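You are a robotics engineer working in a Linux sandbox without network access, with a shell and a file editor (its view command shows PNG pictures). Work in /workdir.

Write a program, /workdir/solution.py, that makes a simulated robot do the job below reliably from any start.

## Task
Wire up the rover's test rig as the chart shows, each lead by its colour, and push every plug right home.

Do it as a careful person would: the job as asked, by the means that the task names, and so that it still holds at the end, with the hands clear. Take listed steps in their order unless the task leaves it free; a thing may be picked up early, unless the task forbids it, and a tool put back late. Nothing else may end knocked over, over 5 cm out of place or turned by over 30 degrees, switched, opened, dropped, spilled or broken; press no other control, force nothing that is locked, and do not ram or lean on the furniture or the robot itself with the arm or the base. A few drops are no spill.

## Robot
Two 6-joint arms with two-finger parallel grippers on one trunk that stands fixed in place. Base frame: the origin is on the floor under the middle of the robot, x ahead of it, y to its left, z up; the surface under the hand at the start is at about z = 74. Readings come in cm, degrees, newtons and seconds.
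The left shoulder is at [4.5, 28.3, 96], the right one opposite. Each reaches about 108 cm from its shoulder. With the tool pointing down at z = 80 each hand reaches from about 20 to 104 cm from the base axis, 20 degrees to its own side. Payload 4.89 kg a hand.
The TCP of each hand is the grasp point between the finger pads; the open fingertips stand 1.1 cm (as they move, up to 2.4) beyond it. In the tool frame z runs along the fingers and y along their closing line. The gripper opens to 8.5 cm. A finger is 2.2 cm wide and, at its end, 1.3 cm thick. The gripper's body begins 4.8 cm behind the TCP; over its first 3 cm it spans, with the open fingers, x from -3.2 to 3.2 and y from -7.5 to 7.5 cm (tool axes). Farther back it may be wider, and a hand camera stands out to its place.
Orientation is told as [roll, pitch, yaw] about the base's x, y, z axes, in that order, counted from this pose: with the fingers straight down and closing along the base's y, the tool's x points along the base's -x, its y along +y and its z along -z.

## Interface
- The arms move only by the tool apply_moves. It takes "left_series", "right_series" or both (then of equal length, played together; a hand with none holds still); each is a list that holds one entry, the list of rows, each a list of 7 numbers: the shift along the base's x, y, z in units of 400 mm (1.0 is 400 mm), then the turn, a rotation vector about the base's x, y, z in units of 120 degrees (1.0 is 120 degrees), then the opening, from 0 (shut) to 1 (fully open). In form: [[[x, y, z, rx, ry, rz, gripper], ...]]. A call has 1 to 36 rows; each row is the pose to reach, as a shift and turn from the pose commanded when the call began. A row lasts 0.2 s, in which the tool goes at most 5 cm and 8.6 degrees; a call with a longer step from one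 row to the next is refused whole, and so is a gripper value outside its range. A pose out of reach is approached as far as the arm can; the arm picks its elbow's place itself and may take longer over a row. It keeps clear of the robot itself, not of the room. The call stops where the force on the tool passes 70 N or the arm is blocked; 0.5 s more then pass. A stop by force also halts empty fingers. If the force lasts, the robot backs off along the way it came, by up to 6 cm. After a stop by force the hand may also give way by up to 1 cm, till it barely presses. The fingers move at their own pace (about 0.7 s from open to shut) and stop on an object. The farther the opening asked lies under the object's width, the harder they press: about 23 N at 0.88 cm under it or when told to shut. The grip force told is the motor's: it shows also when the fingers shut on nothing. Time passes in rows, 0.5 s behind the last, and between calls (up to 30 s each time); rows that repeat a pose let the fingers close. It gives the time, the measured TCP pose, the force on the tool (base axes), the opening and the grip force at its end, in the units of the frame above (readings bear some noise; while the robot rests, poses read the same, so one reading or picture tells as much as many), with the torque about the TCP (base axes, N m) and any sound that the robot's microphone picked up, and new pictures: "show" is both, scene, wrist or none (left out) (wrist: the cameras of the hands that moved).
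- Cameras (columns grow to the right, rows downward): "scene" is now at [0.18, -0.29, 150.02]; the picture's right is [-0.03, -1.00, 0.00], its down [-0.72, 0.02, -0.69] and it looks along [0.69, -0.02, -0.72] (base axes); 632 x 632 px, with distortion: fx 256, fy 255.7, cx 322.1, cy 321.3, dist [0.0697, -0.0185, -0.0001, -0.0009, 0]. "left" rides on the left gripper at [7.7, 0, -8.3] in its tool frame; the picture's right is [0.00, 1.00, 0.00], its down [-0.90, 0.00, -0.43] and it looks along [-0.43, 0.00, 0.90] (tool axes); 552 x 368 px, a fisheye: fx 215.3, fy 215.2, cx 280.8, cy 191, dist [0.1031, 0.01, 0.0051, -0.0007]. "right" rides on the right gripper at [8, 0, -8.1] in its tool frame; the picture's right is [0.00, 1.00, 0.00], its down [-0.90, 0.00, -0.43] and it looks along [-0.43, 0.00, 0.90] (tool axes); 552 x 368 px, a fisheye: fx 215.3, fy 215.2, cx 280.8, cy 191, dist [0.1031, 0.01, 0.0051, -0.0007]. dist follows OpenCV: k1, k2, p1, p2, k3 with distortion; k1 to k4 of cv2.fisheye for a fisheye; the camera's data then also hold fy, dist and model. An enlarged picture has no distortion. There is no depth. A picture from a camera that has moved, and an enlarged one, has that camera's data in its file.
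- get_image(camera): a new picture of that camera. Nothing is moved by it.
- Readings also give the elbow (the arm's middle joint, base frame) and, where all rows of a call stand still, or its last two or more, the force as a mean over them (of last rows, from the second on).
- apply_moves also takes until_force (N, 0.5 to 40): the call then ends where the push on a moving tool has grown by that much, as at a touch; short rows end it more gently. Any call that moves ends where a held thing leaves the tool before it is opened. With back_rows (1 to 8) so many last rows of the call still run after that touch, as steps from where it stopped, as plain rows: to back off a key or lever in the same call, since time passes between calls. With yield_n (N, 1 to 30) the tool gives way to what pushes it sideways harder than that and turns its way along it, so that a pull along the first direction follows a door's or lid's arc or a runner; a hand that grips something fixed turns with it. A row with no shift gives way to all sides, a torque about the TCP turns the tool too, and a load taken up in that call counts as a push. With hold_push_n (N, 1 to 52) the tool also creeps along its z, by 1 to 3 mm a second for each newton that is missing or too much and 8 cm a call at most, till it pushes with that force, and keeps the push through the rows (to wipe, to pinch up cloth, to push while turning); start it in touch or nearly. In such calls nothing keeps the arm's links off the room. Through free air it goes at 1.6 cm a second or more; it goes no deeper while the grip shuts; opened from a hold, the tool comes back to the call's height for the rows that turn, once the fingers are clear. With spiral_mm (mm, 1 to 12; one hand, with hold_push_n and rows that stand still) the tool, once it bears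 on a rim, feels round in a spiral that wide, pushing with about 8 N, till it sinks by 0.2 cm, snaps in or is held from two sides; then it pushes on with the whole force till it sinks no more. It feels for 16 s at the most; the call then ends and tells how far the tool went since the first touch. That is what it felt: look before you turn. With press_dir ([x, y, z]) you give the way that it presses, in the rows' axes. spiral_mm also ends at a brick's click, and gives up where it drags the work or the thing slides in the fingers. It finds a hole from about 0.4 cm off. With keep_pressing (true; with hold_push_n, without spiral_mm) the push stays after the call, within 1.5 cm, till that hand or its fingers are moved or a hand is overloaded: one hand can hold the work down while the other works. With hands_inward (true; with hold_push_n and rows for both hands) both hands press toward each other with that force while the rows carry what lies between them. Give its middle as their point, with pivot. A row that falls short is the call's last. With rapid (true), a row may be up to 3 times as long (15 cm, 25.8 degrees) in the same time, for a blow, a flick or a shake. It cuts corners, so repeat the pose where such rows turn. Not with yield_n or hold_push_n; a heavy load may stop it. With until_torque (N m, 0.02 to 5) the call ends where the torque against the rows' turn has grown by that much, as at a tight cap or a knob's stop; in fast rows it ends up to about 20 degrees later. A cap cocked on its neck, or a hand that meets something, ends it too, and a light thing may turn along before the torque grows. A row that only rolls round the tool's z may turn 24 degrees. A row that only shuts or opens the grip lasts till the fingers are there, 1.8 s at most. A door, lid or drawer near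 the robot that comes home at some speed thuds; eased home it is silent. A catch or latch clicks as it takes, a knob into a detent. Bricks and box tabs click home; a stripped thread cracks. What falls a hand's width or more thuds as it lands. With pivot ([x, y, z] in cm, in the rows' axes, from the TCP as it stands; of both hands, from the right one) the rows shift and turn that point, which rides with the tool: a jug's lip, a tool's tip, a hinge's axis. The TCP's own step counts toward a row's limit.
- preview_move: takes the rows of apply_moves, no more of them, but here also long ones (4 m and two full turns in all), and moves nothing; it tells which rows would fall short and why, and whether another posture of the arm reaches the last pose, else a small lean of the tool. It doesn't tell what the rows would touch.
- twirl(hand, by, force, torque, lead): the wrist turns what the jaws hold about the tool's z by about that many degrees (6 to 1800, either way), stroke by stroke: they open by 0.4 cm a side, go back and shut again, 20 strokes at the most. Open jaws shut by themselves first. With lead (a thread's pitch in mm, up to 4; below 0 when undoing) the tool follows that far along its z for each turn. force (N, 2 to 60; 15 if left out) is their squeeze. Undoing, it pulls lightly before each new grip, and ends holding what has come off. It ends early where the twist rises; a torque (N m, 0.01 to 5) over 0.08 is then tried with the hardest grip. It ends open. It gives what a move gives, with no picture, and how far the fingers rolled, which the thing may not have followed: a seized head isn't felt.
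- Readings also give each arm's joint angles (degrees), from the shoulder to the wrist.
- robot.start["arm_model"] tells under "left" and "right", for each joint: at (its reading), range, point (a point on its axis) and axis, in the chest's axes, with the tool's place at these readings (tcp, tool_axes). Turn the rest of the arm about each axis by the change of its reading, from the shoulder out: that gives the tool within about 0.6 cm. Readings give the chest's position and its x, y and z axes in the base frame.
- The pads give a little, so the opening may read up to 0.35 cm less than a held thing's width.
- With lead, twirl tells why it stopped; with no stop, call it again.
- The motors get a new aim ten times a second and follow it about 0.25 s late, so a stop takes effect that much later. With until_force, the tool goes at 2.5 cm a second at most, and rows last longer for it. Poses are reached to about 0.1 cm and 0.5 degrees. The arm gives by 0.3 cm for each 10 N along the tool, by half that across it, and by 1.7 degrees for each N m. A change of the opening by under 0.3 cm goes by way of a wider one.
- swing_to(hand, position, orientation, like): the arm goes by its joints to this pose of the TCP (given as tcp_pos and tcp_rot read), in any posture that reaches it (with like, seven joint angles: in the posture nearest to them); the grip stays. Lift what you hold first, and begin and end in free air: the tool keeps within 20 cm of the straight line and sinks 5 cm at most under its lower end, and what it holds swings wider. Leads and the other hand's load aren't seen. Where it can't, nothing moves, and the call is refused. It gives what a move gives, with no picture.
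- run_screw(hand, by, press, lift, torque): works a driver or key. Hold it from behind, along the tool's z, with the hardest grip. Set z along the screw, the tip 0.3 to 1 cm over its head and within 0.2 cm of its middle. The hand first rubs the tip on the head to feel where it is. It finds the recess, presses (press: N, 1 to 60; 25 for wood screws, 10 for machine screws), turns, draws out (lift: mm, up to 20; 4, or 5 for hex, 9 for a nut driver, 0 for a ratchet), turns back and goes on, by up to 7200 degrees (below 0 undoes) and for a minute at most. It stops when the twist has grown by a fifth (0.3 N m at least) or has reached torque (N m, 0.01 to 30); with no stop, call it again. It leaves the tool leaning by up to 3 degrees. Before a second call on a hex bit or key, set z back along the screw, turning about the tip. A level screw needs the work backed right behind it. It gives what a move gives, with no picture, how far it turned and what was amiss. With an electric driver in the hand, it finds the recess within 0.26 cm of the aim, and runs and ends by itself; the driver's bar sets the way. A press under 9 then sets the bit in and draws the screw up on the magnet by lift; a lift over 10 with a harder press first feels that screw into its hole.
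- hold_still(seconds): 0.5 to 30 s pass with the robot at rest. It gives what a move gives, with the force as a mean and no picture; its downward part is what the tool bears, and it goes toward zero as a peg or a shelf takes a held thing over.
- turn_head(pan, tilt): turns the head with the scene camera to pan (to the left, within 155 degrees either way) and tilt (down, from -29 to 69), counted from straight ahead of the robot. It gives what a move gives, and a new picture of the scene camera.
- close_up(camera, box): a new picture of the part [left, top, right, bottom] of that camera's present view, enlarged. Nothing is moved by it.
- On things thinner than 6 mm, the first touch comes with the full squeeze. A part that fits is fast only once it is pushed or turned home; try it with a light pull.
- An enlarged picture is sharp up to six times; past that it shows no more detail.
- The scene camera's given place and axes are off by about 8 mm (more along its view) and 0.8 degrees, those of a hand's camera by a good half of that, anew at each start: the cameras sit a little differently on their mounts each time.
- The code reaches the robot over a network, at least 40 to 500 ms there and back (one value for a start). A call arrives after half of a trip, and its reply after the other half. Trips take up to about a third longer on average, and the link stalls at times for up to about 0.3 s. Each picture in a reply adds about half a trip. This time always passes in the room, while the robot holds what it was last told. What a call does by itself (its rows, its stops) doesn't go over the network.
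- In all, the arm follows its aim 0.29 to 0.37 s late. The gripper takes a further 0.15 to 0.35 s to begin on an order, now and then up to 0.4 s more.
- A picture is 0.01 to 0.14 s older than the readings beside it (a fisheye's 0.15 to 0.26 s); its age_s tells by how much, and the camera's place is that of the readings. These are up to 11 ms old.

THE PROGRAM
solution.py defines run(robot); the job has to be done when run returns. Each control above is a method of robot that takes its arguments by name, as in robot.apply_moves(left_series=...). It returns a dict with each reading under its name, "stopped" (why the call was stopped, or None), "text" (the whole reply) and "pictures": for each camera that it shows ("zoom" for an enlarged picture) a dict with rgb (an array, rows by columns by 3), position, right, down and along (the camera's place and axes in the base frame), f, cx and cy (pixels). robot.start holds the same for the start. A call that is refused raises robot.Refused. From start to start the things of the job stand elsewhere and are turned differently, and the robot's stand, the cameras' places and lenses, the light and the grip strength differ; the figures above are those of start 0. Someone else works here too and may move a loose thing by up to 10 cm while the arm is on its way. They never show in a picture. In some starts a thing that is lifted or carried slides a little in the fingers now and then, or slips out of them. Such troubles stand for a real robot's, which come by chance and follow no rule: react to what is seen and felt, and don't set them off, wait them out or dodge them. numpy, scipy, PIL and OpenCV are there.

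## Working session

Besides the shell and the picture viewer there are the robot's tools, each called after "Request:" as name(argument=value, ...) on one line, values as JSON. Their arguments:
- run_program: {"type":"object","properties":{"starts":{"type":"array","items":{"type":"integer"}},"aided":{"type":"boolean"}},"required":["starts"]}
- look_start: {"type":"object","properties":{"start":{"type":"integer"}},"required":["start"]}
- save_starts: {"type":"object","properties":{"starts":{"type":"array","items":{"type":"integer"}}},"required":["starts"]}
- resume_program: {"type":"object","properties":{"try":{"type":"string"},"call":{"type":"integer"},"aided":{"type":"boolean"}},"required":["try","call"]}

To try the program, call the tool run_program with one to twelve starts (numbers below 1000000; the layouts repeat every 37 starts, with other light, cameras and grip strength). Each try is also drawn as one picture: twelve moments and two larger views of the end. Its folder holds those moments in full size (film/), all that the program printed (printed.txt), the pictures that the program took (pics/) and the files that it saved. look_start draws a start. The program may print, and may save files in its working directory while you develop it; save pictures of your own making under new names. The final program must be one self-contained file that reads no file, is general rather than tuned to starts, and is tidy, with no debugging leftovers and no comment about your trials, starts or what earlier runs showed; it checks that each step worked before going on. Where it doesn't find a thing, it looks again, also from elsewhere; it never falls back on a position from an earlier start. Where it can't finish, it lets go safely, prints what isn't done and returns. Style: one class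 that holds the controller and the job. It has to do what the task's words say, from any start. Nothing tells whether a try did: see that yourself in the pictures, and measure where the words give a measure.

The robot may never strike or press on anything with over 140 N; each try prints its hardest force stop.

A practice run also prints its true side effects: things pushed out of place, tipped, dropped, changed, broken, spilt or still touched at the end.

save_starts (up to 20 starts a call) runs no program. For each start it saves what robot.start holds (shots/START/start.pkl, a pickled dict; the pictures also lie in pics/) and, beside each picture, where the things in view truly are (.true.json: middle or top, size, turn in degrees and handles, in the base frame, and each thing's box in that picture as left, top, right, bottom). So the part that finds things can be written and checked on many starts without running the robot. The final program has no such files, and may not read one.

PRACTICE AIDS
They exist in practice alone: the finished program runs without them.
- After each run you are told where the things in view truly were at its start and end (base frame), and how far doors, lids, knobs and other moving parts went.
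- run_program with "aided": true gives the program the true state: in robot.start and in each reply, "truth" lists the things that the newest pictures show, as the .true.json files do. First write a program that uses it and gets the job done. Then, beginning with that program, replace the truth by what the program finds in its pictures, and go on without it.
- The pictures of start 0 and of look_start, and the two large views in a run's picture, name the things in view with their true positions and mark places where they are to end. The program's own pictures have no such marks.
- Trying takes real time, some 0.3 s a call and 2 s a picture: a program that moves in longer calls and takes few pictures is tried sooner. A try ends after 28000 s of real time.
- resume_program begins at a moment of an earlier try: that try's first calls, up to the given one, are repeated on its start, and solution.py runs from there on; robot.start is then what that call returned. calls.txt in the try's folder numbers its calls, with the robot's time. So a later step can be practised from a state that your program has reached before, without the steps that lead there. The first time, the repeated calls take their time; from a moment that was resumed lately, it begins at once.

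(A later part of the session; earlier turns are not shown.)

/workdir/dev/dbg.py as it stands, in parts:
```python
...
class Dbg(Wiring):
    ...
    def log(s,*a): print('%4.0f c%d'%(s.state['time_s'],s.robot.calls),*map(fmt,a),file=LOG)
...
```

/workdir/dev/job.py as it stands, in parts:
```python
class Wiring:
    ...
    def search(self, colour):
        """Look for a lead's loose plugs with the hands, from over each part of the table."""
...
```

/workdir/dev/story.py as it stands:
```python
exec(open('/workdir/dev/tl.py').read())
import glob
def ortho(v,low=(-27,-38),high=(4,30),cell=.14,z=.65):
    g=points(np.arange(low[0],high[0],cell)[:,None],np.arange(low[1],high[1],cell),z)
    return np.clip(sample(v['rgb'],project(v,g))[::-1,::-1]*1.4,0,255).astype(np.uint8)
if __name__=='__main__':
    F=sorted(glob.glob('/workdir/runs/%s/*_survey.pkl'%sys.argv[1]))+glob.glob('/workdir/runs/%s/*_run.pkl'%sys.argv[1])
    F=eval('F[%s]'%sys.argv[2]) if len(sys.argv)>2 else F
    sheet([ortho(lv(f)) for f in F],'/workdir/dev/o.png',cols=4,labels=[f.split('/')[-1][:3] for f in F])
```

View /workdir/dev/o.png

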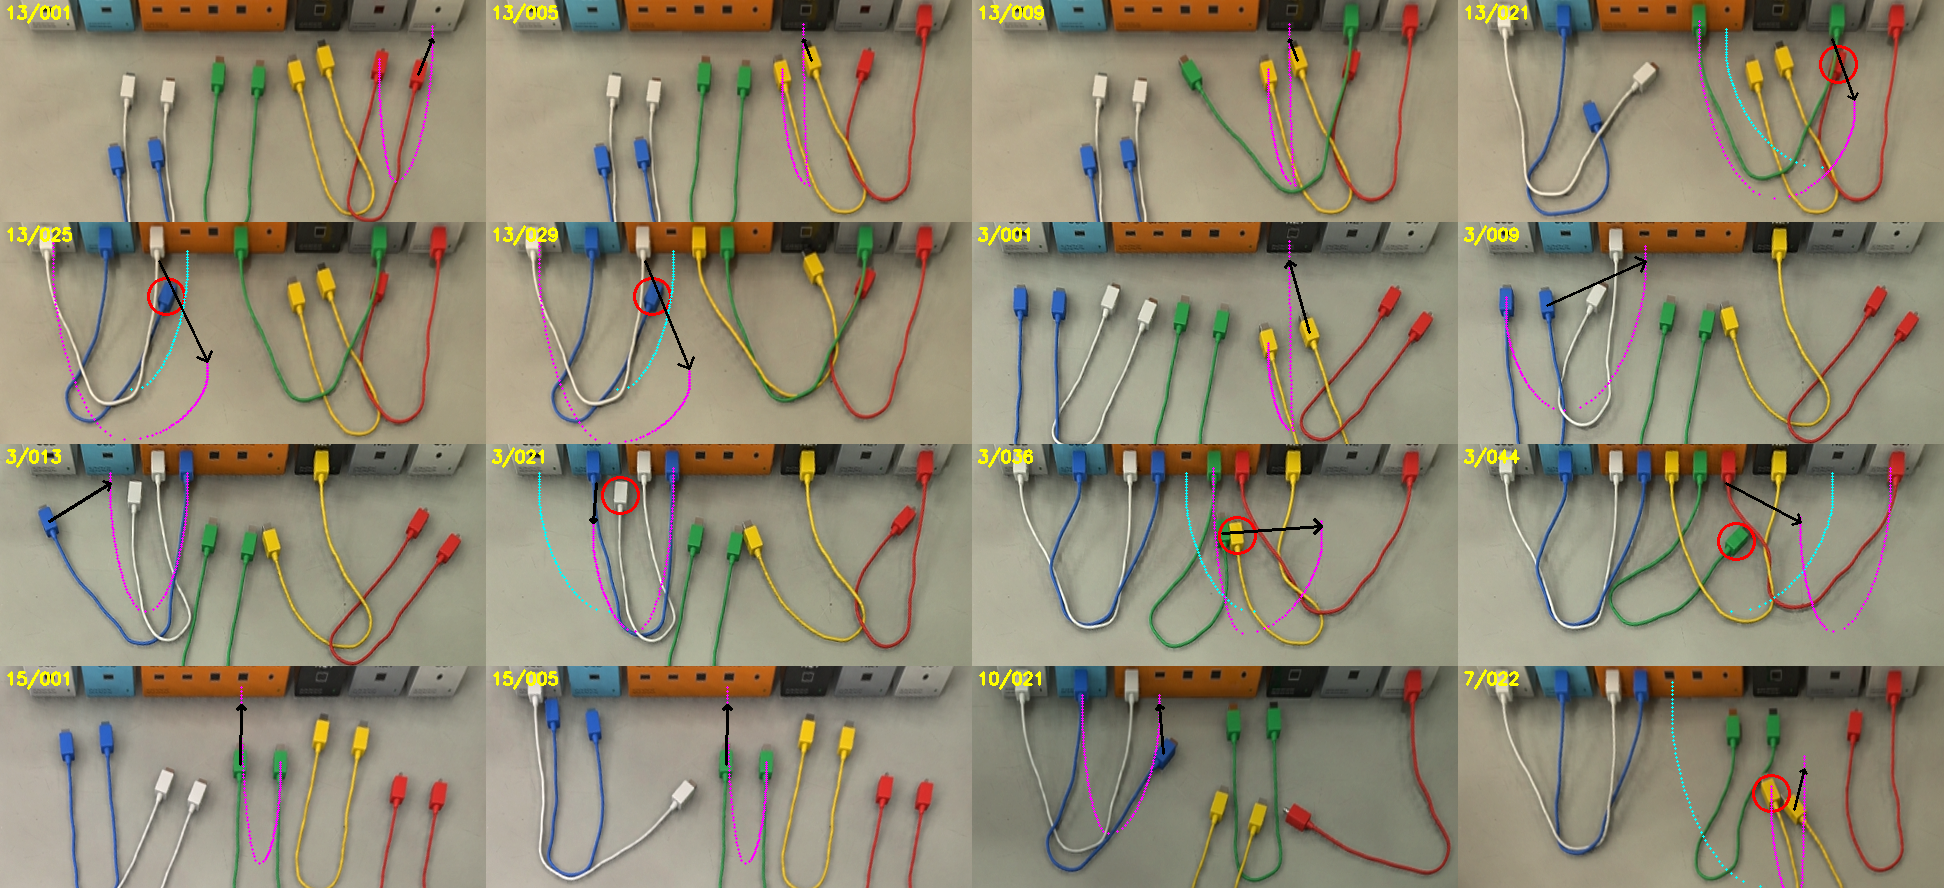

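Request:
run_program(starts=[3,13,7,10,15,9,19,1,2,12], aided=true)

```text
start 3: the program ran to its end; ended at 1252 s after 647 calls; force stops 0; side effects: none; picture: runs/012_start3/film.png
truly, at the start (base frame, cm): white lead middle [59.9, 9.5, 74.4]; white plug middle [72.3, 7.1, 74.6], turned -111.0 degrees; white plug middle [70.3, 1.9, 74.6], turned -113.0 degrees; blue lead middle [59.4, 17.3, 74.4]; blue plug middle [72.0, 19.6, 74.6], turned -91.0 degrees; blue plug middle [71.6, 14.3, 74.6], turned -95.0 degrees; yellow lead middle [55.3, -21.8, 74.3]; yellow plug middle [66.5, -15.0, 74.6], turned -75.0 degrees; yellow plug middle [68.0, -20.7, 74.7], turned -70.0 degrees; green lead middle [57.3, -3.2, 74.3]; green plug middle [70.2, -2.9, 74.6], turned -101.0 degrees; green plug middle [69.1, -8.4, 74.6], turned -101.0 degrees; red lead middle [60.5, -26.6, 74.4]; red plug middle [72.2, -31.9, 74.6], turned -121.0 degrees; red plug middle [68.7, -36.2, 74.6], turned -126.0 degrees
truly, at the end (base frame, cm): white lead middle [56.4, 9.3, 74.7]; white plug middle [43.0, 14.8, 63.5], turned 5.0 degrees; white plug middle [77.9, 4.2, 76.8], turned -92.0 degrees; blue lead middle [48.1, 11.2, 75.0]; blue plug middle [42.2, 13.6, 66.8], turned 11.0 degrees; blue plug middle [45.9, 14.2, 65.9], turned -38.0 degrees; yellow lead middle [66.7, -13.2, 75.3]; yellow plug middle [78.1, -3.5, 76.7], turned -90.0 degrees; yellow plug middle [78.1, -17.9, 76.8], turned -91.0 degrees; green lead middle [66.3, -16.4, 75.4]; green plug middle [78.1, -7.2, 76.7], turned -90.0 degrees; green plug middle [78.1, -25.9, 76.8], turned -90.0 degrees; red lead middle [67.1, -22.6, 75.7]; red plug middle [78.0, -11.1, 76.8], turned -89.0 degrees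; red plug middle [77.9, -34.0, 76.9], turned -90.0 degrees
Not done: white lead in GPS unit, blue lead in CAMERA unit, blue lead in CAM
t=1252 {'GPS unit': 4, 'CAMERA unit': 10, 'CAM': 10, 'RADIO': 1} moves {'GPS unit': 4, 'CAMERA unit': 2, 'CAM': 4, 'RADIO': 1, 'POWER': 1}

start 13: the program ran to its end; ended at 837 s after 433 calls; force stops 0; side effects: none; picture: runs/012_start13/film.png
truly, at the start (base frame, cm): white lead middle [62.9, 10.7, 74.3]; white plug middle [75.6, 13.4, 74.6], turned -97.0 degrees; white plug middle [74.9, 7.8, 74.6], turned -97.0 degrees; blue lead middle [53.9, 10.2, 74.2]; blue plug middle [65.7, 15.0, 74.6], turned -80.0 degrees; blue plug middle [66.6, 9.5, 74.6], turned -80.0 degrees; yellow lead middle [66.9, -15.9, 74.4]; yellow plug middle [77.8, -10.0, 74.6], turned -75.0 degrees; yellow plug middle [79.9, -14.0, 74.6], turned -74.0 degrees; green lead middle [64.7, -0.8, 74.3]; green plug middle [77.6, 0.9, 74.6], turned -95.0 degrees; green plug middle [77.1, -4.7, 74.6], turned -95.0 degrees; red lead middle [66.3, -21.5, 74.3]; red plug middle [79.1, -21.6, 74.6], turned -102.0 degrees; red plug middle [77.8, -27.0, 74.6], turned -103.0 degrees
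truly, at the end (base frame, cm): white lead middle [71.2, 14.8, 75.4]; white plug middle [82.9, 24.0, 76.8], turned -89.0 degrees; white plug middle [82.9, 9.1, 76.8], turned -90.0 degrees; blue lead middle [70.9, 12.1, 75.3]; blue plug middle [82.9, 16.0, 76.8], turned -90.0 degrees; blue plug middle [82.9, 5.3, 76.8], turned -90.0 degrees; yellow lead middle [71.0, -6.5, 75.3]; yellow plug middle [83.1, 1.5, 76.8], turned -90.0 degrees; yellow plug middle [83.1, -13.0, 76.8], turned -90.0 degrees; green lead middle [71.3, -11.8, 75.4]; green plug middle [83.1, -2.3, 76.8], turned -90.0 degrees; green plug middle [83.1, -21.0, 76.8], turned -90.0 degrees; red lead middle [71.8, -17.4, 75.3]; red plug middle [82.9, -6.1, 76.7], turned -90.0 degrees; red plug middle [83.0, -29.0, 76.8], turned -90.0 degrees
All ten plugs are home.
t=837 {'CAM': 1, 'POWER': 2} moves {'GPS unit': 1, 'CAM': 1, 'RADIO': 1, 'RADIO unit': 1, 'DRIVER unit': 1}

start 7: the program ran to its end; ended at 808 s after 427 calls; force stops 0; side effects: none; picture: runs/012_start7/film.png
truly, at the start (base frame, cm): white lead middle [71.2, 21.1, 74.3]; white plug middle [83.9, 20.9, 74.6], turned -103.0 degrees; white plug middle [82.6, 15.5, 74.6], turned -103.0 degrees; blue lead middle [63.0, 25.7, 74.4]; blue plug middle [75.8, 25.7, 74.6], turned -103.0 degrees; blue plug middle [74.5, 20.2, 74.6], turned -104.0 degrees; yellow lead middle [63.0, -8.5, 74.3]; yellow plug middle [75.6, -2.3, 74.6], turned -67.0 degrees; yellow plug middle [73.4, -5.7, 74.6], turned -52.0 degrees; green lead middle [72.6, 3.3, 74.3]; green plug middle [84.4, 2.9, 74.6], turned -89.0 degrees; green plug middle [84.5, -2.7, 74.6], turned -89.0 degrees; red lead middle [72.1, -15.8, 74.3];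 red plug middle [84.8, -14.1, 74.6], turned -95.0 degrees; red plug middle [84.1, -19.5, 74.6], turned -100.0 degrees
truly, at the end (base frame, cm): white lead middle [75.9, 26.3, 75.5]; white plug middle [87.9, 34.0, 76.8], turned -90.0 degrees; white plug middle [87.9, 19.1, 76.8], turned -90.0 degrees; blue lead middle [75.8, 21.9, 75.3]; blue plug middle [87.9, 26.0, 76.8], turned -90.0 degrees; blue plug middle [87.9, 15.3, 76.8], turned -90.0 degrees; yellow lead middle [76.0, 4.6, 75.3]; yellow plug middle [88.1, 11.5, 76.8], turned -90.0 degrees; yellow plug middle [88.1, -3.0, 76.9], turned -90.0 degrees; green lead middle [76.7, 0.0, 75.4]; green plug middle [88.1, 7.7, 76.8], turned -90.0 degrees; green plug middle [88.1, -11.0, 76.8], turned -90.0 degrees; red lead middle [76.9, -7.6, 75.4]; red plug middle [88.0, 3.9, 76.8], turned -90.0 degrees; red plug middle [88.0, -19.0, 76.8], turned -90.0 degrees
All ten plugs are home.
t=808 {'RADIO': 1, 'POWER': 2, 'DRIVER unit': 1} moves {'CAM': 1, 'POWER': 2, 'RADIO unit': 2, 'DRIVER unit': 1}

start 10: the program ran to its end; ended at 1599 s after 825 calls; force stops 0; side effects: none; picture: runs/012_start10/film.png
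truly, at the start (base frame, cm): white lead middle [68.9, -4.4, 74.3]; white plug middle [79.8, 2.1, 74.6], turned -72.0 degrees; white plug middle [81.6, -3.2, 74.6], turned -72.0 degrees; blue lead middle [68.9, 17.5, 74.3]; blue plug middle [81.5, 19.3, 74.6], turned -95.0 degrees; blue plug middle [81.0, 13.7, 74.6], turned -95.0 degrees; yellow lead middle [60.9, -12.2, 74.3]; yellow plug middle [73.8, -13.2, 74.6], turned -107.0 degrees; yellow plug middle [72.1, -18.5, 74.7], turned -107.0 degrees; green lead middle [72.7, -18.5, 74.3]; green plug middle [85.2, -15.1, 74.6], turned -87.0 degrees; green plug middle [85.4, -20.7, 74.6], turned -87.0 degrees; red lead middle [59.8, -30.7, 74.2]; red plug middle [71.4, -25.2, 74.6], turned -77.0 degrees; red plug middle [72.6, -30.7, 74.6], turned -77.0 degrees
truly, at the end (base frame, cm): white lead middle [77.4, 3.7, 75.6]; white plug middle [87.9, 14.0, 76.8], turned -89.0 degrees; white plug middle [87.9, -0.9, 76.8], turned -89.0 degrees; blue lead middle [82.0, 2.8, 75.1]; blue plug middle [87.9, 6.0, 76.8], turned -90.0 degrees; blue plug middle [88.0, -4.6, 76.8], turned -90.0 degrees; yellow lead middle [76.0, -15.5, 75.5]; yellow plug middle [88.1, -8.5, 76.8], turned -90.0 degrees; yellow plug middle [88.1, -23.0, 76.8], turned -90.0 degrees; green lead middle [76.3, -21.4, 75.2]; green plug middle [88.2, -12.2, 76.8], turned -90.0 degrees; green plug middle [88.1, -30.9, 76.8], turned -91.0 degrees; red lead middle [76.9, -27.5, 75.4]; red plug middle [88.0, -16.1, 76.8], turned -90.0 degrees; red plug middle [88.0, -39.0, 76.8], turned -90.0 degrees
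All ten plugs are home.
t=1599 {'CAMERA unit': 8, 'GPS': 2, 'CAM': 4, 'POWER': 5} moves {'GPS unit': 4, 'CAMERA unit': 6, 'GPS': 7, 'CAM': 3, 'POWER': 1, 'RADIO unit': 3}

start 15: the program ran to its end; ended at 1220 s after 658 calls; force stops 0; side effects: none; picture: runs/012_start15/film.png
truly, at the start (base frame, cm): white lead middle [54.4, 0.9, 74.3]; white plug middle [66.7, -1.5, 74.6], turned -111.0 degrees; white plug middle [65.1, -6.1, 74.6], turned -112.0 degrees; blue lead middle [60.1, 8.4, 74.3]; blue plug middle [72.0, 12.1, 74.6], turned -85.0 degrees; blue plug middle [73.1, 6.6, 74.6], turned -86.0 degrees; yellow lead middle [60.9, -24.1, 74.3]; yellow plug middle [73.8, -23.4, 74.6], turned -100.0 degrees; yellow plug middle [72.9, -28.9, 74.6], turned -100.0 degrees; green lead middle [57.1, -14.6, 74.3]; green plug middle [69.8, -12.1, 74.6], turned -91.0 degrees; green plug middle [69.7, -17.7, 74.6], turned -91.0 degrees; red lead middle [53.3, -35.1, 74.3]; red plug middle [66.0, -34.3, 74.6], turned -99.0 degrees; red plug middle [65.2, -39.8, 74.6], turned -99.0 degrees
truly, at the end (base frame, cm): white lead middle [65.9, 6.2, 75.4]; white plug middle [77.9, 14.0, 76.8], turned -90.0 degrees; white plug middle [77.7, -0.8, 76.8], turned -90.0 degrees; blue lead middle [65.7, 0.9, 75.2]; blue plug middle [77.9, 6.0, 76.8], turned -90.0 degrees; blue plug middle [77.9, -4.6, 76.8], turned -92.0 degrees; yellow lead middle [66.0, -16.2, 75.3]; yellow plug middle [78.1, -8.5, 76.8], turned -90.0 degrees; yellow plug middle [78.1, -22.9, 76.8], turned -90.0 degrees; green lead middle [66.3, -21.5, 75.4]; green plug middle [78.1, -12.3, 76.8], turned -90.0 degrees; green plug middle [78.2, -31.0, 76.8], turned -90.0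 degrees; red lead middle [66.9, -27.6, 75.4]; red plug middle [78.0, -16.1, 76.8], turned -90.0 degrees; red plug middle [78.0, -39.0, 76.8], turned -90.0 degrees
All ten plugs are home.
t=1220 {'GPS unit': 5, 'CAMERA unit': 5, 'CAM': 1} moves {'GPS unit': 7, 'CAMERA unit': 1, 'GPS': 4}

start 9: the program ran to its end; ended at 758 s after 390 calls; force stops 0; side effects: none; picture: runs/012_start9/film.png
truly, at the start (base frame, cm): white lead middle [61.4, 18.9, 74.4]; white plug middle [73.9, 15.0, 74.6], turned -118.0 degrees; white plug middle [70.4, 10.4, 74.6], turned -117.0 degrees; blue lead middle [57.4, 23.4, 74.3]; blue plug middle [69.8, 26.8, 74.6], turned -87.0 degrees; blue plug middle [69.9, 21.8, 74.7], turned -85.0 degrees; yellow lead middle [66.7, -8.3, 74.3]; yellow plug middle [79.0, -4.4, 74.6], turned -85.0 degrees; yellow plug middle [79.5, -10.0, 74.6], turned -85.0 degrees; green lead middle [66.0, 4.2, 74.3]; green plug middle [78.2, 9.5, 74.6], turned -89.0 degrees; green plug middle [78.3, 3.9, 74.6], turned -89.0 degrees; red lead middle [57.2, -24.8, 74.3]; red plug middle [69.0, -19.8, 74.6], turned -80.0 degrees; red plug middle [70.0, -25.3, 74.6], turned -80.0 degrees
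truly, at the end (base frame, cm): white lead middle [71.1, 21.2, 75.2]; white plug middle [82.9, 29.0, 76.8], turned -89.0 degrees; white plug middle [82.9, 14.1, 76.8], turned -90.0 degrees; blue lead middle [75.9, 21.8, 75.8]; blue plug middle [82.9, 10.3, 76.8], turned -91.0 degrees; blue plug middle [82.9, 21.0, 76.8], turned -90.0 degrees; yellow lead middle [71.1, -1.7, 75.1]; yellow plug middle [83.1, 6.5, 76.8], turned -90.0 degrees; yellow plug middle [83.1, -8.0, 76.8], turned -90.0 degrees; green lead middle [71.5, -7.7, 75.5]; green plug middle [83.1, 2.7, 76.8], turned -90.0 degrees; green plug middle [83.1, -16.0, 76.8], turned -90.0 degrees; red lead middle [71.8, -12.4, 75.3]; red plug middle [83.0, -1.1, 76.8], turned -90.0 degrees; red plug middle [83.0, -24.0, 76.8], turned -90.0 degrees
All ten plugs are home.
t=757 {} moves {'GPS': 1, 'CAM': 1, 'RADIO': 1, 'DRIVER unit': 1}

start 19: the program ran to its end; ended at 1057 s after 474 calls; force stops 0; side effects: none; picture: runs/012_start19/film.png
truly, at the start (base frame, cm): white lead middle [61.6, 7.8, 74.3]; white plug middle [74.1, 7.9, 74.6], turned -95.0 degrees; white plug middle [73.3, 2.4, 74.6], turned -107.0 degrees; blue lead middle [61.6, 18.1, 74.3]; blue plug middle [73.4, 23.3, 74.6], turned -76.0 degrees; blue plug middle [74.3, 17.7, 74.6], turned -79.0 degrees; yellow lead middle [54.7, -17.0, 74.3]; yellow plug middle [67.6, -17.0, 74.6], turned -103.0 degrees; yellow plug middle [66.3, -22.5, 74.6], turned -103.0 degrees; green lead middle [62.7, -13.2, 74.3]; green plug middle [72.6, -11.3, 74.6], turned -58.0 degrees; green plug middle [75.6, -16.0, 74.6], turned -58.0 degrees; red lead middle [50.8, -35.1, 74.3]; red plug middle [61.2, -27.6, 74.6],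 turned -67.0 degrees; red plug middle [63.4, -32.7, 74.6], turned -67.0 degrees
truly, at the end (base frame, cm): white lead middle [66.9, 9.3, 75.3]; white plug middle [77.8, 18.9, 76.7], turned -87.0 degrees; white plug middle [77.9, 4.1, 76.8], turned -91.0 degrees; blue lead middle [65.7, 6.2, 75.3]; blue plug middle [77.9, 11.0, 76.8], turned -90.0 degrees; blue plug middle [77.9, 0.3, 76.7], turned -90.0 degrees; yellow lead middle [66.1, -10.2, 75.3]; yellow plug middle [78.1, -3.5, 76.8], turned -90.0 degrees; yellow plug middle [78.1, -18.0, 76.8], turned -90.0 degrees; green lead middle [67.4, -13.8, 75.3]; green plug middle [78.1, -7.3, 76.8], turned -90.0 degrees; green plug middle [78.1, -26.0, 76.8], turned -90.0 degrees; red lead middle [66.8, -22.6, 75.4]; red plug middle [78.0, -11.1, 76.8], turned -90.0 degrees; red plug middle [78.0, -34.0, 76.8], turned -90.0 degrees
All ten plugs are home.
t=1056 {'CAMERA unit': 5, 'RADIO unit': 1} moves {'GPS unit': 6, 'DRIVE': 1, 'DRIVER unit': 1}

start 1: the program ran to its end; ended at 1406 s after 763 calls; force stops 0; side effects: none; picture: runs/012_start1/film.png
truly, at the start (base frame, cm): white lead middle [61.3, 9.3, 74.3]; white plug middle [73.9, 11.3, 74.6], turned -93.0 degrees; white plug middle [73.6, 5.7, 74.6], turned -93.0 degrees; blue lead middle [57.8, 27.3, 74.3]; blue plug middle [70.5, 28.7, 74.6], turned -97.0 degrees; blue plug middle [69.9, 23.1, 74.6], turned -97.0 degrees; yellow lead middle [55.4, -13.8, 74.3]; yellow plug middle [68.2, -12.5, 74.6], turned -97.0 degrees; yellow plug middle [67.5, -18.1, 74.6], turned -97.0 degrees; green lead middle [58.6, -1.9, 74.3]; green plug middle [71.5, -1.2, 74.6], turned -100.0 degrees; green plug middle [70.6, -6.8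, 74.6], turned -100.0 degrees; red lead middle [54.7, -22.2, 74.3]; red plug middle [67.4, -22.4, 74.6], turned -104.0 degrees; red plug middle [66.1, -27.9, 74.6], turned -104.0 degrees
truly, at the end (base frame, cm): white lead middle [66.3, 16.0, 75.1]; white plug middle [77.9, 24.0, 76.8], turned -90.0 degrees; white plug middle [77.9, 9.1, 76.8], turned -90.0 degrees; blue lead middle [64.7, 14.5, 75.0]; blue plug middle [77.9, 15.9, 76.8], turned -88.0 degrees; blue plug middle [72.5, 7.1, 74.8], turned -111.0 degrees; yellow lead middle [66.0, -6.3, 75.2]; yellow plug middle [78.1, 1.5, 76.8], turned -90.0 degrees; yellow plug middle [78.1, -13.0, 76.8], turned -90.0 degrees; green lead middle [66.3, -11.5, 75.3]; green plug middle [78.1, -2.3, 76.7], turned -90.0 degrees; green plug middle [78.1, -21.0, 76.8], turned -90.0 degrees; red lead middle [66.9, -17.6, 75.4]; red plug middle [78.0, -6.1, 76.8], turned -90.0 degrees; red plug middle [78.0, -29.0, 76.8], turned -90.0 degrees
Not done: blue lead in CAM
t=1406 {'GPS': 3, 'CAM': 10} moves {'GPS unit': 9, 'CAMERA unit': 1, 'GPS': 6, 'CAM': 3}

start 2: the program ran to its end; ended at 2401 s after 1145 calls; force stops 0; side effects: none; picture: runs/012_start2/film.png
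truly, at the start (base frame, cm): white lead middle [60.7, 11.8, 74.3]; white plug middle [73.4, 11.4, 74.6], turned -105.0 degrees; white plug middle [72.0, 5.9, 74.6], turned -105.0 degrees; blue lead middle [56.9, 19.9, 74.3]; blue plug middle [69.1, 23.6, 74.6], turned -86.0 degrees; blue plug middle [69.5, 18.0, 74.6], turned -86.0 degrees; yellow lead middle [59.5, -15.7, 74.3]; yellow plug middle [71.4, -13.6, 74.6], turned -80.0 degrees; yellow plug middle [72.4, -19.1, 74.6], turned -80.0 degrees; green lead middle [57.5, 0.1, 74.3]; green plug middle [70.1, -3.0, 74.6], turned -116.0 degrees; green plug middle [67.6, -8.0, 74.6], turned -116.0 degrees; red lead middle [55.1, -27.9, 74.3]; red plug middle [65.3, -20.1, 74.7], turned -66.0 degrees; red plug middle [67.7, -25.2, 74.6], turned -65.0 degrees
truly, at the end (base frame, cm): white lead middle [66.0, 16.3, 75.2]; white plug middle [77.9, 24.0, 76.8], turned -90.0 degrees; white plug middle [77.9, 9.1, 76.8], turned -90.0 degrees; blue lead middle [66.6, 10.2, 75.4]; blue plug middle [77.9, 5.3, 76.8], turned -90.0 degrees; blue plug middle [77.9, 16.0, 76.8], turned -90.0 degrees; yellow lead middle [66.3, -3.8, 75.5]; yellow plug middle [78.1, 1.5, 76.8], turned -90.0 degrees; yellow plug middle [78.1, -13.0, 76.8], turned -90.0 degrees; green lead middle [63.5, 0.8, 74.7]; green plug middle [78.1, -2.3, 76.7], turned -90.0 degrees; green plug middle [68.8, -8.9, 74.6], turned -121.0 degrees; red lead middle [66.8, -17.5, 75.4]; red plug middle [78.0, -6.1, 76.8], turned -90.0 degrees; red plug middle [78.0, -29.0, 76.8], turned -90.0 degrees
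Not done: green lead in DRIVER unit
t=2401 {'CAMERA unit': 9, 'POWER': 1, 'RADIO unit': 1, 'DRIVER unit': 10} moves {'GPS unit': 3, 'CAMERA unit': 2, 'GPS': 2, 'CAM': 1, 'POWER': 9, 'RADIO unit': 3}

start 12: the program ran to its end; ended at 2014 s after 1007 calls; force stops 0; side effects: none; picture: runs/012_start12/film.png
truly, at the start (base frame, cm): white lead middle [57.0, -2.4, 74.3]; white plug middle [66.4, 6.5, 74.6], turned -59.0 degrees; white plug middle [68.8, 1.5, 74.6], turned -61.0 degrees; blue lead middle [54.5, 19.7, 74.3]; blue plug middle [67.2, 20.2, 74.6], turned -100.0 degrees; blue plug middle [66.2, 14.6, 74.6], turned -100.0 degrees; yellow lead middle [56.8, -23.6, 74.4]; yellow plug middle [67.1, -15.8, 74.6], turned -68.0 degrees; yellow plug middle [69.3, -20.8, 74.6], turned -70.0 degrees; green lead middle [60.1, -9.5, 74.4]; green plug middle [72.0, -4.0, 74.6], turned -73.0 degrees; green plug middle [72.8, -9.5, 74.6], turned -80.0 degrees; red lead middle [56.3, -27.5, 74.5]; red plug middle [69.1, -28.4, 74.6], turned -106.0 degrees; red plug middle [67.3, -33.8, 74.6], turned -102.0 degrees
truly, at the end (base frame, cm): white lead middle [66.1, 10.1, 75.5]; white plug middle [77.9, 19.0, 76.8], turned -90.0 degrees; white plug middle [77.9, 4.1, 76.8], turned -90.0 degrees; blue lead middle [65.8, 6.5, 75.3]; blue plug middle [77.9, 11.0, 76.8], turned -90.0 degrees; blue plug middle [77.9, 0.3, 76.8], turned -90.0 degrees; yellow lead middle [70.5, -16.7, 76.3]; yellow plug middle [78.1, -3.5, 76.7], turned -90.0 degrees; yellow plug middle [73.7, -26.1, 74.9], turned -101.0 degrees; green lead middle [67.0, -15.6, 75.1]; green plug middle [78.1, -7.3, 76.8], turned -90.0 degrees; green plug middle [78.1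, -26.0, 76.9], turned -90.0 degrees; red lead middle [67.2, -27.9, 75.7]; red plug middle [69.6, -26.0, 75.5], turned -174.0 degrees; red plug middle [78.0, -34.0, 76.8], turned -90.0 degrees
Not done: red lead in POWER, yellow lead in RADIO unit
t=2013 {'CAM': 1, 'POWER': 10, 'RADIO unit': 10, 'DRIVER unit': 2, '12 V unit': 7} moves {'RADIO': 1, 'POWER': 5, 'RADIO unit': 4, 'DRIVER unit': 7, '12 V unit': 7}
```

```bash
cd /workdir; cat > dev/acts.py <<'E'
import sys,re
def acts(run):
    out=[]; cur=None
    for l in open('/workdir/runs/%s/log.txt'%run):
        m=re.search(r'pic (\d+) survey',l)
        if m: cur=[m.group(1)]; out.append(cur); continue
        if cur is None: continue
        b=re.sub(r' +',' ',l.split(None,2)[2].strip()) if len(l.split(None,2))>2 else ''
        if b.startswith('PLAN'): cur.append(re.sub(r'\[ ','[',b[5:]).replace(' None',''))
        elif b.startswith('hover'): cur.append('hov'+(b[b.index('{'):] if '{' in b else ' lost'))
        elif b.startswith('FETCH') and 'False' in b: cur.append(b)
        elif b.startswith(('UNPLUG','TOPPLE','SEARCH')): cur.append(b)
        elif b.startswith('tow ->'): cur.append('tow='+b[7:])
        elif b.startswith('pinch'): m=re.search(r'-> (\w+) ([\d.]+)',b); cur.append('p%s%s'%(m.group(1)[0],m.group(2)))
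        elif b.startswith('free_spot'): cur.append('spot'+b[b.index('->')+2:].replace(' 0.65',''))
        elif b.startswith('inspect') and 'False' in b: cur.append('inspFalse')
        elif b.startswith('mv') and ('force:6' in b or 'force:30' in b or 'thud' in b or 'pop' in b or 'spiral' in b or 'force:8' in b):
            cur.append('<%s%s>'%(re.search(r'\{(.*?)\}',b).group(1).replace('until_force:','F'),''.join(' '+w for w in ('STOP'*('stopped' in b),'pop'*('pop' in b),'thud'*('thud' in b),'snap'*('snap' in b)) if w)))
        elif b.startswith('press_home'): cur.append('HOME')
    return out
if __name__=='__main__':
    A=acts(sys.argv[1]); A=eval('A[%s]'%sys.argv[2]) if len(sys.argv)>2 else A
    for a in A: print(' '.join(a)[:330])
E
python3 dev/acts.py 012_start1 0:20; python3 dev/story.py 012_start1 0:20
```

```text
1 (CAMERA unit) b[-8.75 27.25] y-6 s0.85 {} hov{} {} pT1.78 HOME
5 (12 V unit) r[-13.25 -29.5 ] y-15 s0.85 {} hov{} {} pT1.82 HOME
9 (DRIVE) g[-7.88 -2.75] y-9 s0.81 {} hov{white:[0.16 0. 0. ]} {} pT1.81 HOME
13 (RADIO) y[-11.25 -14. ] y-6 s0.82 {} hov{} {} pT1.81 HOME
17 (RADIO unit) y[-11.62 -19.62] y-42 s0.79 {} hov{} {} pT1.80 HOME
21 (DRIVER unit) g[-8.75 -8.38] y-3 s0.82 {POWER:0.23} hov{white:[0.34 0. 0. ]} {GPS:0.28} pT1.83 HOME
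25 (POWER) r[-11.62 -23.75] y-6 s0.83 {} hov{} {} pT1.78 HOME
29 (GPS unit GPS) w[-5.38 9.88] y-3 s0.80 {GPS unit:0.79} hov{} {} pT1.80 spot [-8.5 11.5]
31 (GPS) w[-5.75 4.25] y-3 s0.81 {} hov{} {} pT1.81 <F6.91 STOP> HOME
35 (CAM) b[-5.75 20.75] y48 s0.88 {GPS unit:0.52} hov{white:[0.67 0. 0. ]} {GPS unit:0.94} tow=False FETCH GPS unit CAM False hov{blue:[0. 0. 3.04]} {CAMERA unit:0.45} pT1.82 spot [-11.5 21.]
38 (CAM) b[-5.75 20.62] y48 s0.89 {} hov{white:[0.72 0. 0. ]} {GPS unit:1.00} tow=False FETCH GPS unit CAM False hov{white:[0.12 0. 0. ]} {} pT1.80 spot [-14.5 24.]
41 (CAM) b[-5.62 20.75] y48 s0.89 {} hov{white:[0.61 0. 0. ]} {GPS unit:0.81} tow=False FETCH GPS unit CAM False hov{white:[0.48 0. 0. ]} {GPS:0.57} pT0.24 spot [-17.07 25.59] tow=True
44 (CAM) b[-5.62 20.75] y48 s0.88 {} hov{white:[0.65 0. 0. ]} {GPS unit:0.89} tow=False FETCH GPS unit CAM False hov{white:[0.93 0. 0. ]} {GPS:1.00} pT0.19 spot [-21.77 23.59] tow=True
47 (CAM GPS unit) b[-5.62 20.75] y48 s0.89 {CAM:0.90} hov{white:[0.63 0. 0. ]} {GPS unit:0.85} tow=False FETCH GPS unit CAM False hov{} {} pT1.81 spot [-20. 25.]
50 (CAM GPS unit) b[-5.62 20.75] y48 s0.89 {CAM:0.90} hov{white:[0.78 0. 0. ]} {GPS unit:1.00} pT1.81 spot [-7. 3.5]
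52 (GPS unit) w[-17. 24.38] y60 s0.82 {CAM:0.46} hov{} {} pT1.78 HOME
56 (CAM) b[-6.38 6.5 ] y-27 s0.79 {} hov{white:[0. 2.06 2.23]} {GPS:1.00} pF4.99 tow=False UNPLUG GPS CAM pT1.78 <F30 pop> spot [-7. 18.]
58 (GPS) w[-6.38 18. ] y21 s0.81 {} hov{} {} pT1.78 HOME
62 (CAM) b[-6. 6.12] y-39 s0.79 {} hov{white:[0. 1.12 2.93]} {GPS:0.91} tow=False UNPLUG GPS CAM pT1.80 <F30 pop> spot [-7. 18.]
64 (GPS) w[-6.5 18. ] y15 s0.78 {} hov{} {} pT1.78 HOME
```

View /workdir/dev/o.png

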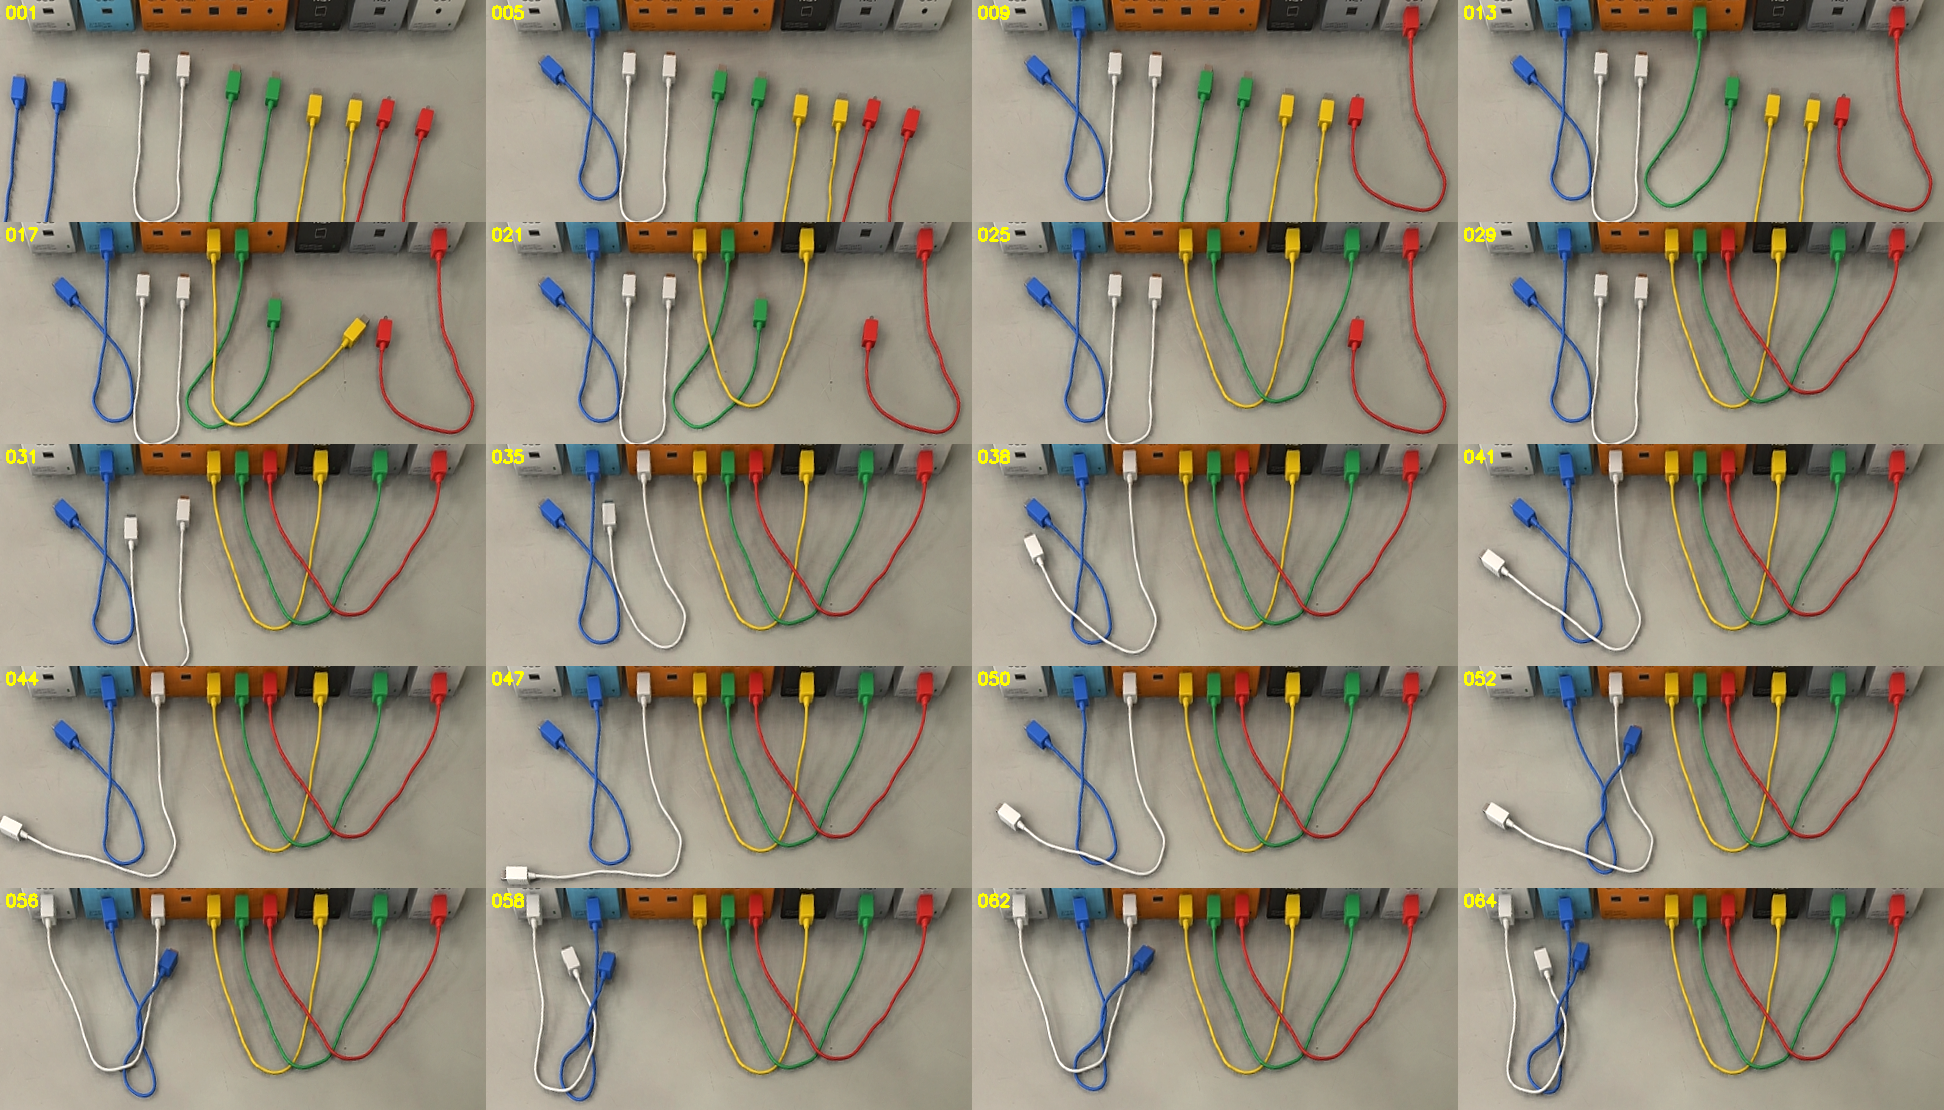

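```bash
cd /workdir; python3 dev/acts.py 012_start12 0:20; python3 dev/story.py 012_start12 0:20
```

```text
1 (12 V unit) r[-12.12 -30.38] y-15 s0.82 {} hov{} {} pT1.81 <F8.90 STOP> HOME
5 (CAMERA unit) b[-12.12 23.75] y-9 s0.83 {CAM:0.19} hov{} {} pT1.81 HOME
9 (GPS unit) w[-12.88 10.12] y30 s0.86 {} hov{blue:[0. 0.2 2.15] white:[0.13 0. 0. ]} {} pT1.79 <F8.50 STOP> HOME
13 (GPS) w[-7.88 5.12] y-33 s0.81 {} hov{} {} pT1.78 HOME
17 (CAM) b[-3.62 11.88] y0 s0.85 {} hov{} {CAMERA unit:1.00} pT0.26 spot [-11.85 6.89] tow=True
19 (CAM) b[-10.38 3.62] y-36 s0.86 {} hov{} {} pT1.79 HOME
23 (RADIO RADIO unit) y[-12.75 -12.62] y45 s0.77 {RADIO:0.49} hov{} {} pT1.81 spot [-19.5 0.5]
25 (RADIO unit) y[-2.12 -10.75] y48 s0.73 {} hov{} {rig:1.00} pT0.32 spot [ -6.83 -12.77] tow=True
27 (RADIO unit) y[-7.12 -9.75] y45 s0.78 {} hov{} {} pT1.81 HOME
31 (DRIVER unit POWER) g[-6.62 -6. ] y9 s0.79 {DRIVER unit:0.84} hov{white:[0.11 0. 0. ]} {} pT1.80 spot [ -8. -23.5]
33 (POWER) r[-2. -22.12] y-24 s0.71 {} hov{} {rig:1.00} pT0.23 spot [ -4.47 -18.57] tow=True
35 (DRIVE) g[-7.5 -0.5] y21 s0.78 {} hov{} {} pT1.81 <F8.20 STOP> HOME
39 (RADIO) y[-16.88 -2.25] y33 s0.76 {} hov{white:[0.13 0. 0. ]} {} pT1.80 HOME
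43 (POWER) r[-1.88 -22.12] y-48 s0.65 {} hov{} {rig:1.00} pF4.99 tow=False
45 (POWER) r[-1.75 -22.25] y-48 s0.65 {} hov{} {rig:1.00} pF5.01 tow=False
47 (POWER) r[-1.62 -22.38] y-48 s0.65 {} hov{} {rig:1.00} pT0.29 spot [-10.96 -24.17] tow=True < pop>
49 (DRIVER unit) g[-1.88 -20.12] y-42 s0.71 {} hov{} {rig:1.00} pT0.26 spot [ -6.33 -22.43] tow=True
51 (POWER DRIVER unit) r[-12.75 -18.5 ] y-42 s0.52 {POWER:0.67} hov{yellow:[0.09 0.18 1.77] green:[2.39 0.05 0. ]} {DRIVER unit:1.00} tow=False FETCH DRIVER unit POWER False hov{} {} pT1.81 spot [-11.5 -25.]
54 (POWER DRIVER unit) r[-13. -17.88] y-39 s0.52 {POWER:0.56} hov{yellow:[0.02 0.69 2.02] green:[0.02 1.07 3.39]} {RADIO unit:0.13 DRIVER unit:0.26} pT1.88 spot [ -7. -10.]
56 (DRIVER unit) g[-4. -16.38] y0 s0.65 {} hov{yellow:[0.1 2.39 3.12]} {RADIO unit:1.00} tow=False UNPLUG RADIO unit DRIVER unit pT1.81 <F30 pop> spot [-19. 0.]
```

View /workdir/dev/o.png

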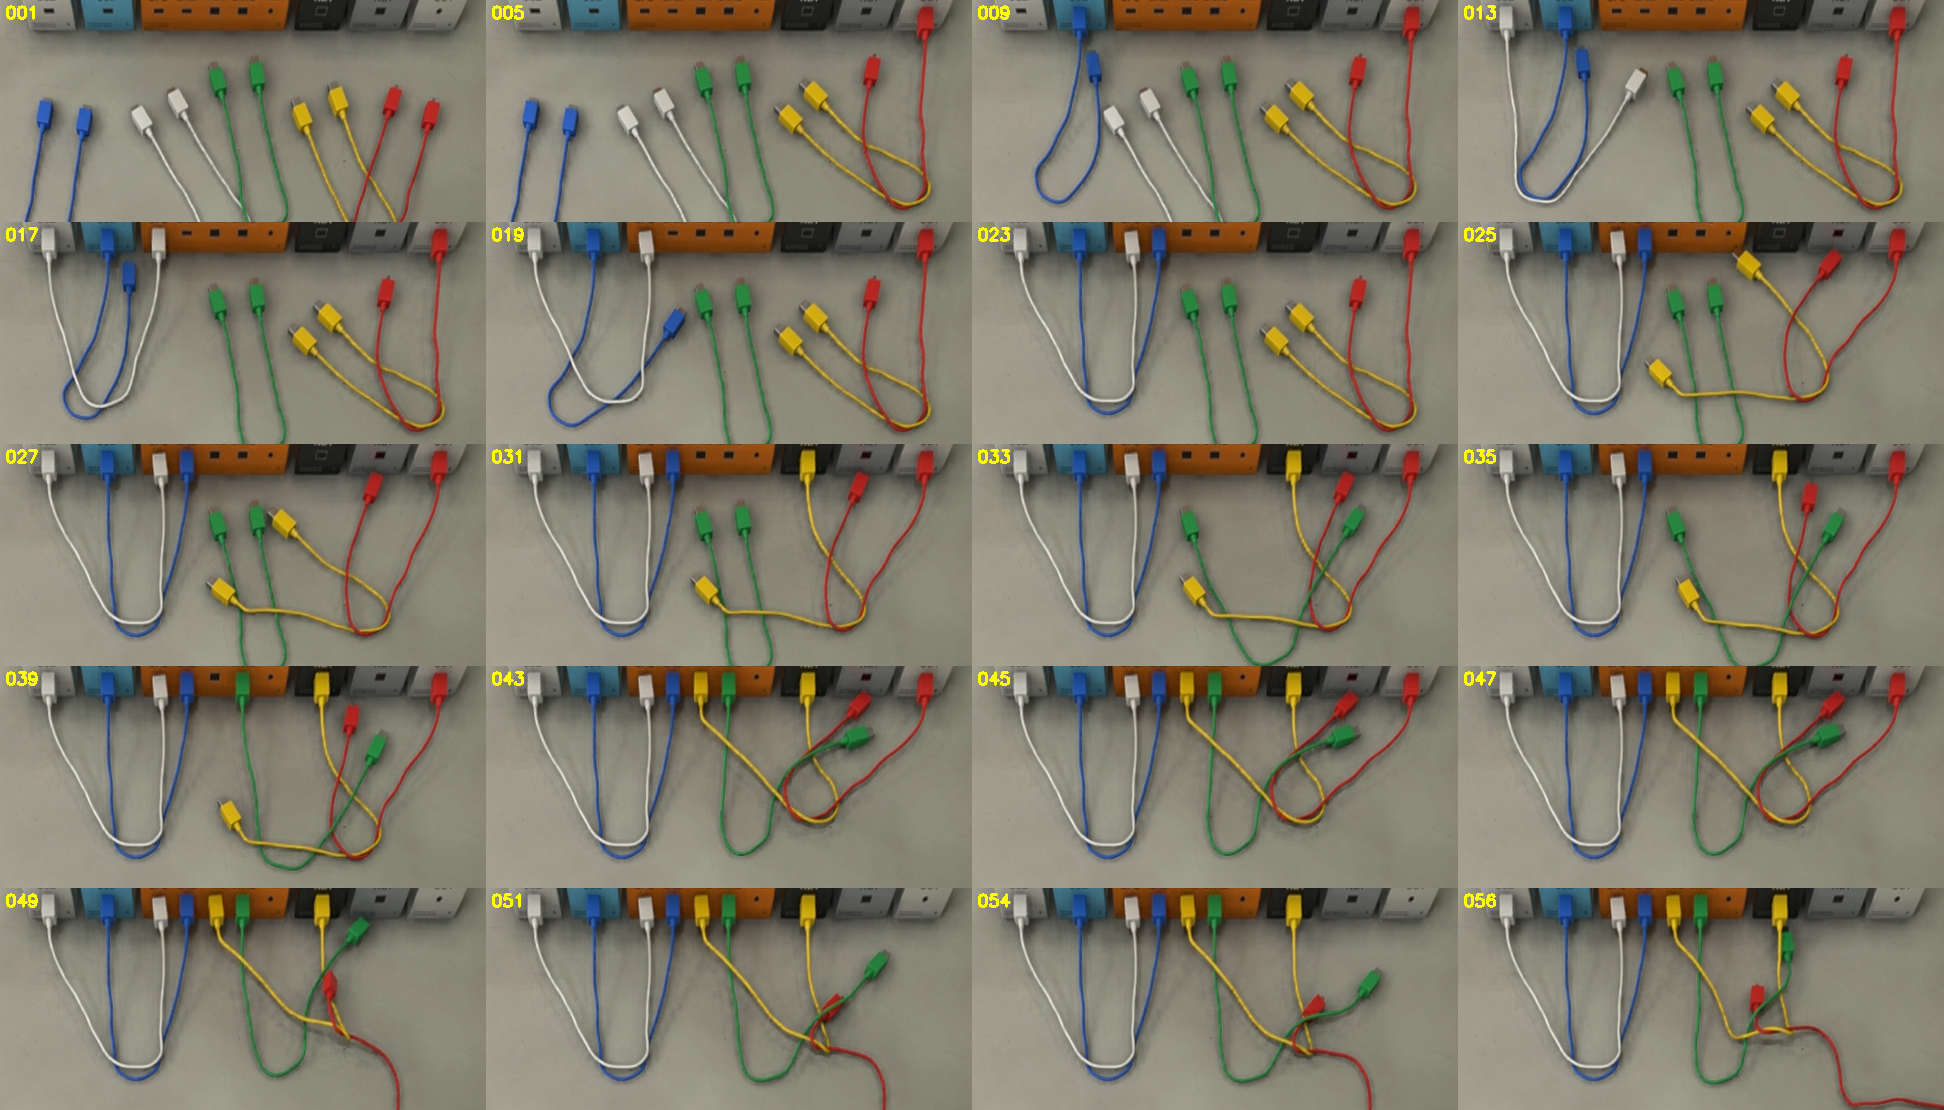

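```bash
cd /workdir; grep -n "pic 47 " -A22 runs/012_start12/log.txt | cut -c1-220; sed -n 345,375p runs/012_start12/calls.txt | cut -c1-160
```

```text
254: 616 c331    pic 47 survey
255- 616 c331 survey 8 (r[ -1.62 -22.38] y-48 s0.65 g[ -5.75 -21.75] y-72 s0.80) [0.2 0.3]
256- 616 c331 PLAN (POWER None) r[ -1.62 -22.38] y-48 s0.65 {}
257- 616 c331 FETCH POWER None
258- 620 c333    pic 48 hover
259- 620 c333      fit_plug fit0.66 [-0.    0.03 -0.   -0.   -0.    0.96]
260- 620 c333   hover right 0 r[ -1.67 -22.53] y-44 s0.81 err[ 0.12 -0.05 -0.14] tyaw-44 tilt84 {} {rig:1.00}
261- 620 c333 TOW right 0 POWER <pic> inf
262- 629 c338      mv r {until_force:4} ([ -5.9  -18.36   2.88] R[  0.4   0.2 -47. ]) F [ 0.2 -0.1  0.1] gap 1.06 stopped in row 7 (right hand): the force on the tool changed by as much as was asked; the commanded pose n
263- 631 c339   pinch right [ -5.96 -18.34   0.3 ] -47.04 0 0.06 -> True 0.29 [ -5.89 -18.35   2.9 ]
264- 631 c339   free_spot POWER -4.04 right 0 -> [-10.96 -24.17   0.65]
265- 637 c340      mv r {until_force:4} ([-16.33 -23.43   3.28] R[ 0.5 -0.1 -8.6]) F [1.6 0.6 0.1] gap 0.29 stopped in row 26 (right hand): the force on the tool changed by as much as was asked; the commanded pose now 
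266- 644 c344      mv r {until_force:4} ([-16.13 -23.41   9.48] R[ 0.7 -0.2 -8. ]) F [ 4.5   0.49 -1.6 ] gap 4.95 stopped in row 7 (right hand): the force on the tool changed by as much as was asked; the commanded pose n
267- 644 c344   tow -> True
268- 644 c344   fetch -> False
269- 647 c345      mv r {} ([-27.85 -42.28  25.81] R[-0.4  0.2 -0.5]) F [-0.1  0.9  0.5] gap 4.99 None heard: pop
270- 647 c346    pic 49 survey
271- 647 c346 survey 8 (r[ -9.62 -16.25] y0 s0.71 g[ -1.88 -20.12] y-42 s0.71) [1.6 0.6]
272- 647 c346 PLAN (DRIVER unit None) g[ -1.88 -20.12] y-42 s0.71 {}
273- 647 c346 FETCH DRIVER unit None
274- 652 c348    pic 50 hover
275- 652 c348      fit_plug fit0.63 [-0.   -0.03  0.    0.    0.   -0.66]
276- 652 c348   hover right 0 g[ -2.32 -20.15] y-40 s0.90 err[ 0.18 -0.07 -0.24] tyaw-40 tilt80 {} {rig:1.00}
345 647.1 s apply_moves
346 647.3 s close_up
347 651.6 s apply_moves
348 651.8 s close_up
349 654.5 s apply_moves
350 655.6 s apply_moves
351 656.8 s apply_moves
352 658.0 s apply_moves
353 660.2 s apply_moves
354 661.6 s apply_moves
355 665.8 s apply_moves
356 666.8 s apply_moves
357 668.1 s apply_moves
358 671.0 s apply_moves
359 673.3 s apply_moves
360 675.7 s apply_moves
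361 675.9 s close_up
362 679.9 s apply_moves
363 680.1 s close_up
364 682.5 s apply_moves
365 682.7 s close_up
366 685.1 s apply_moves
367 686.3 s apply_moves
368 688.5 s apply_moves
369 690.1 s apply_moves
370 695.8 s apply_moves
371 698.8 s apply_moves
372 700.2 s apply_moves
373 702.9 s apply_moves
374 705.3 s apply_moves
375 707.6 s apply_moves
```

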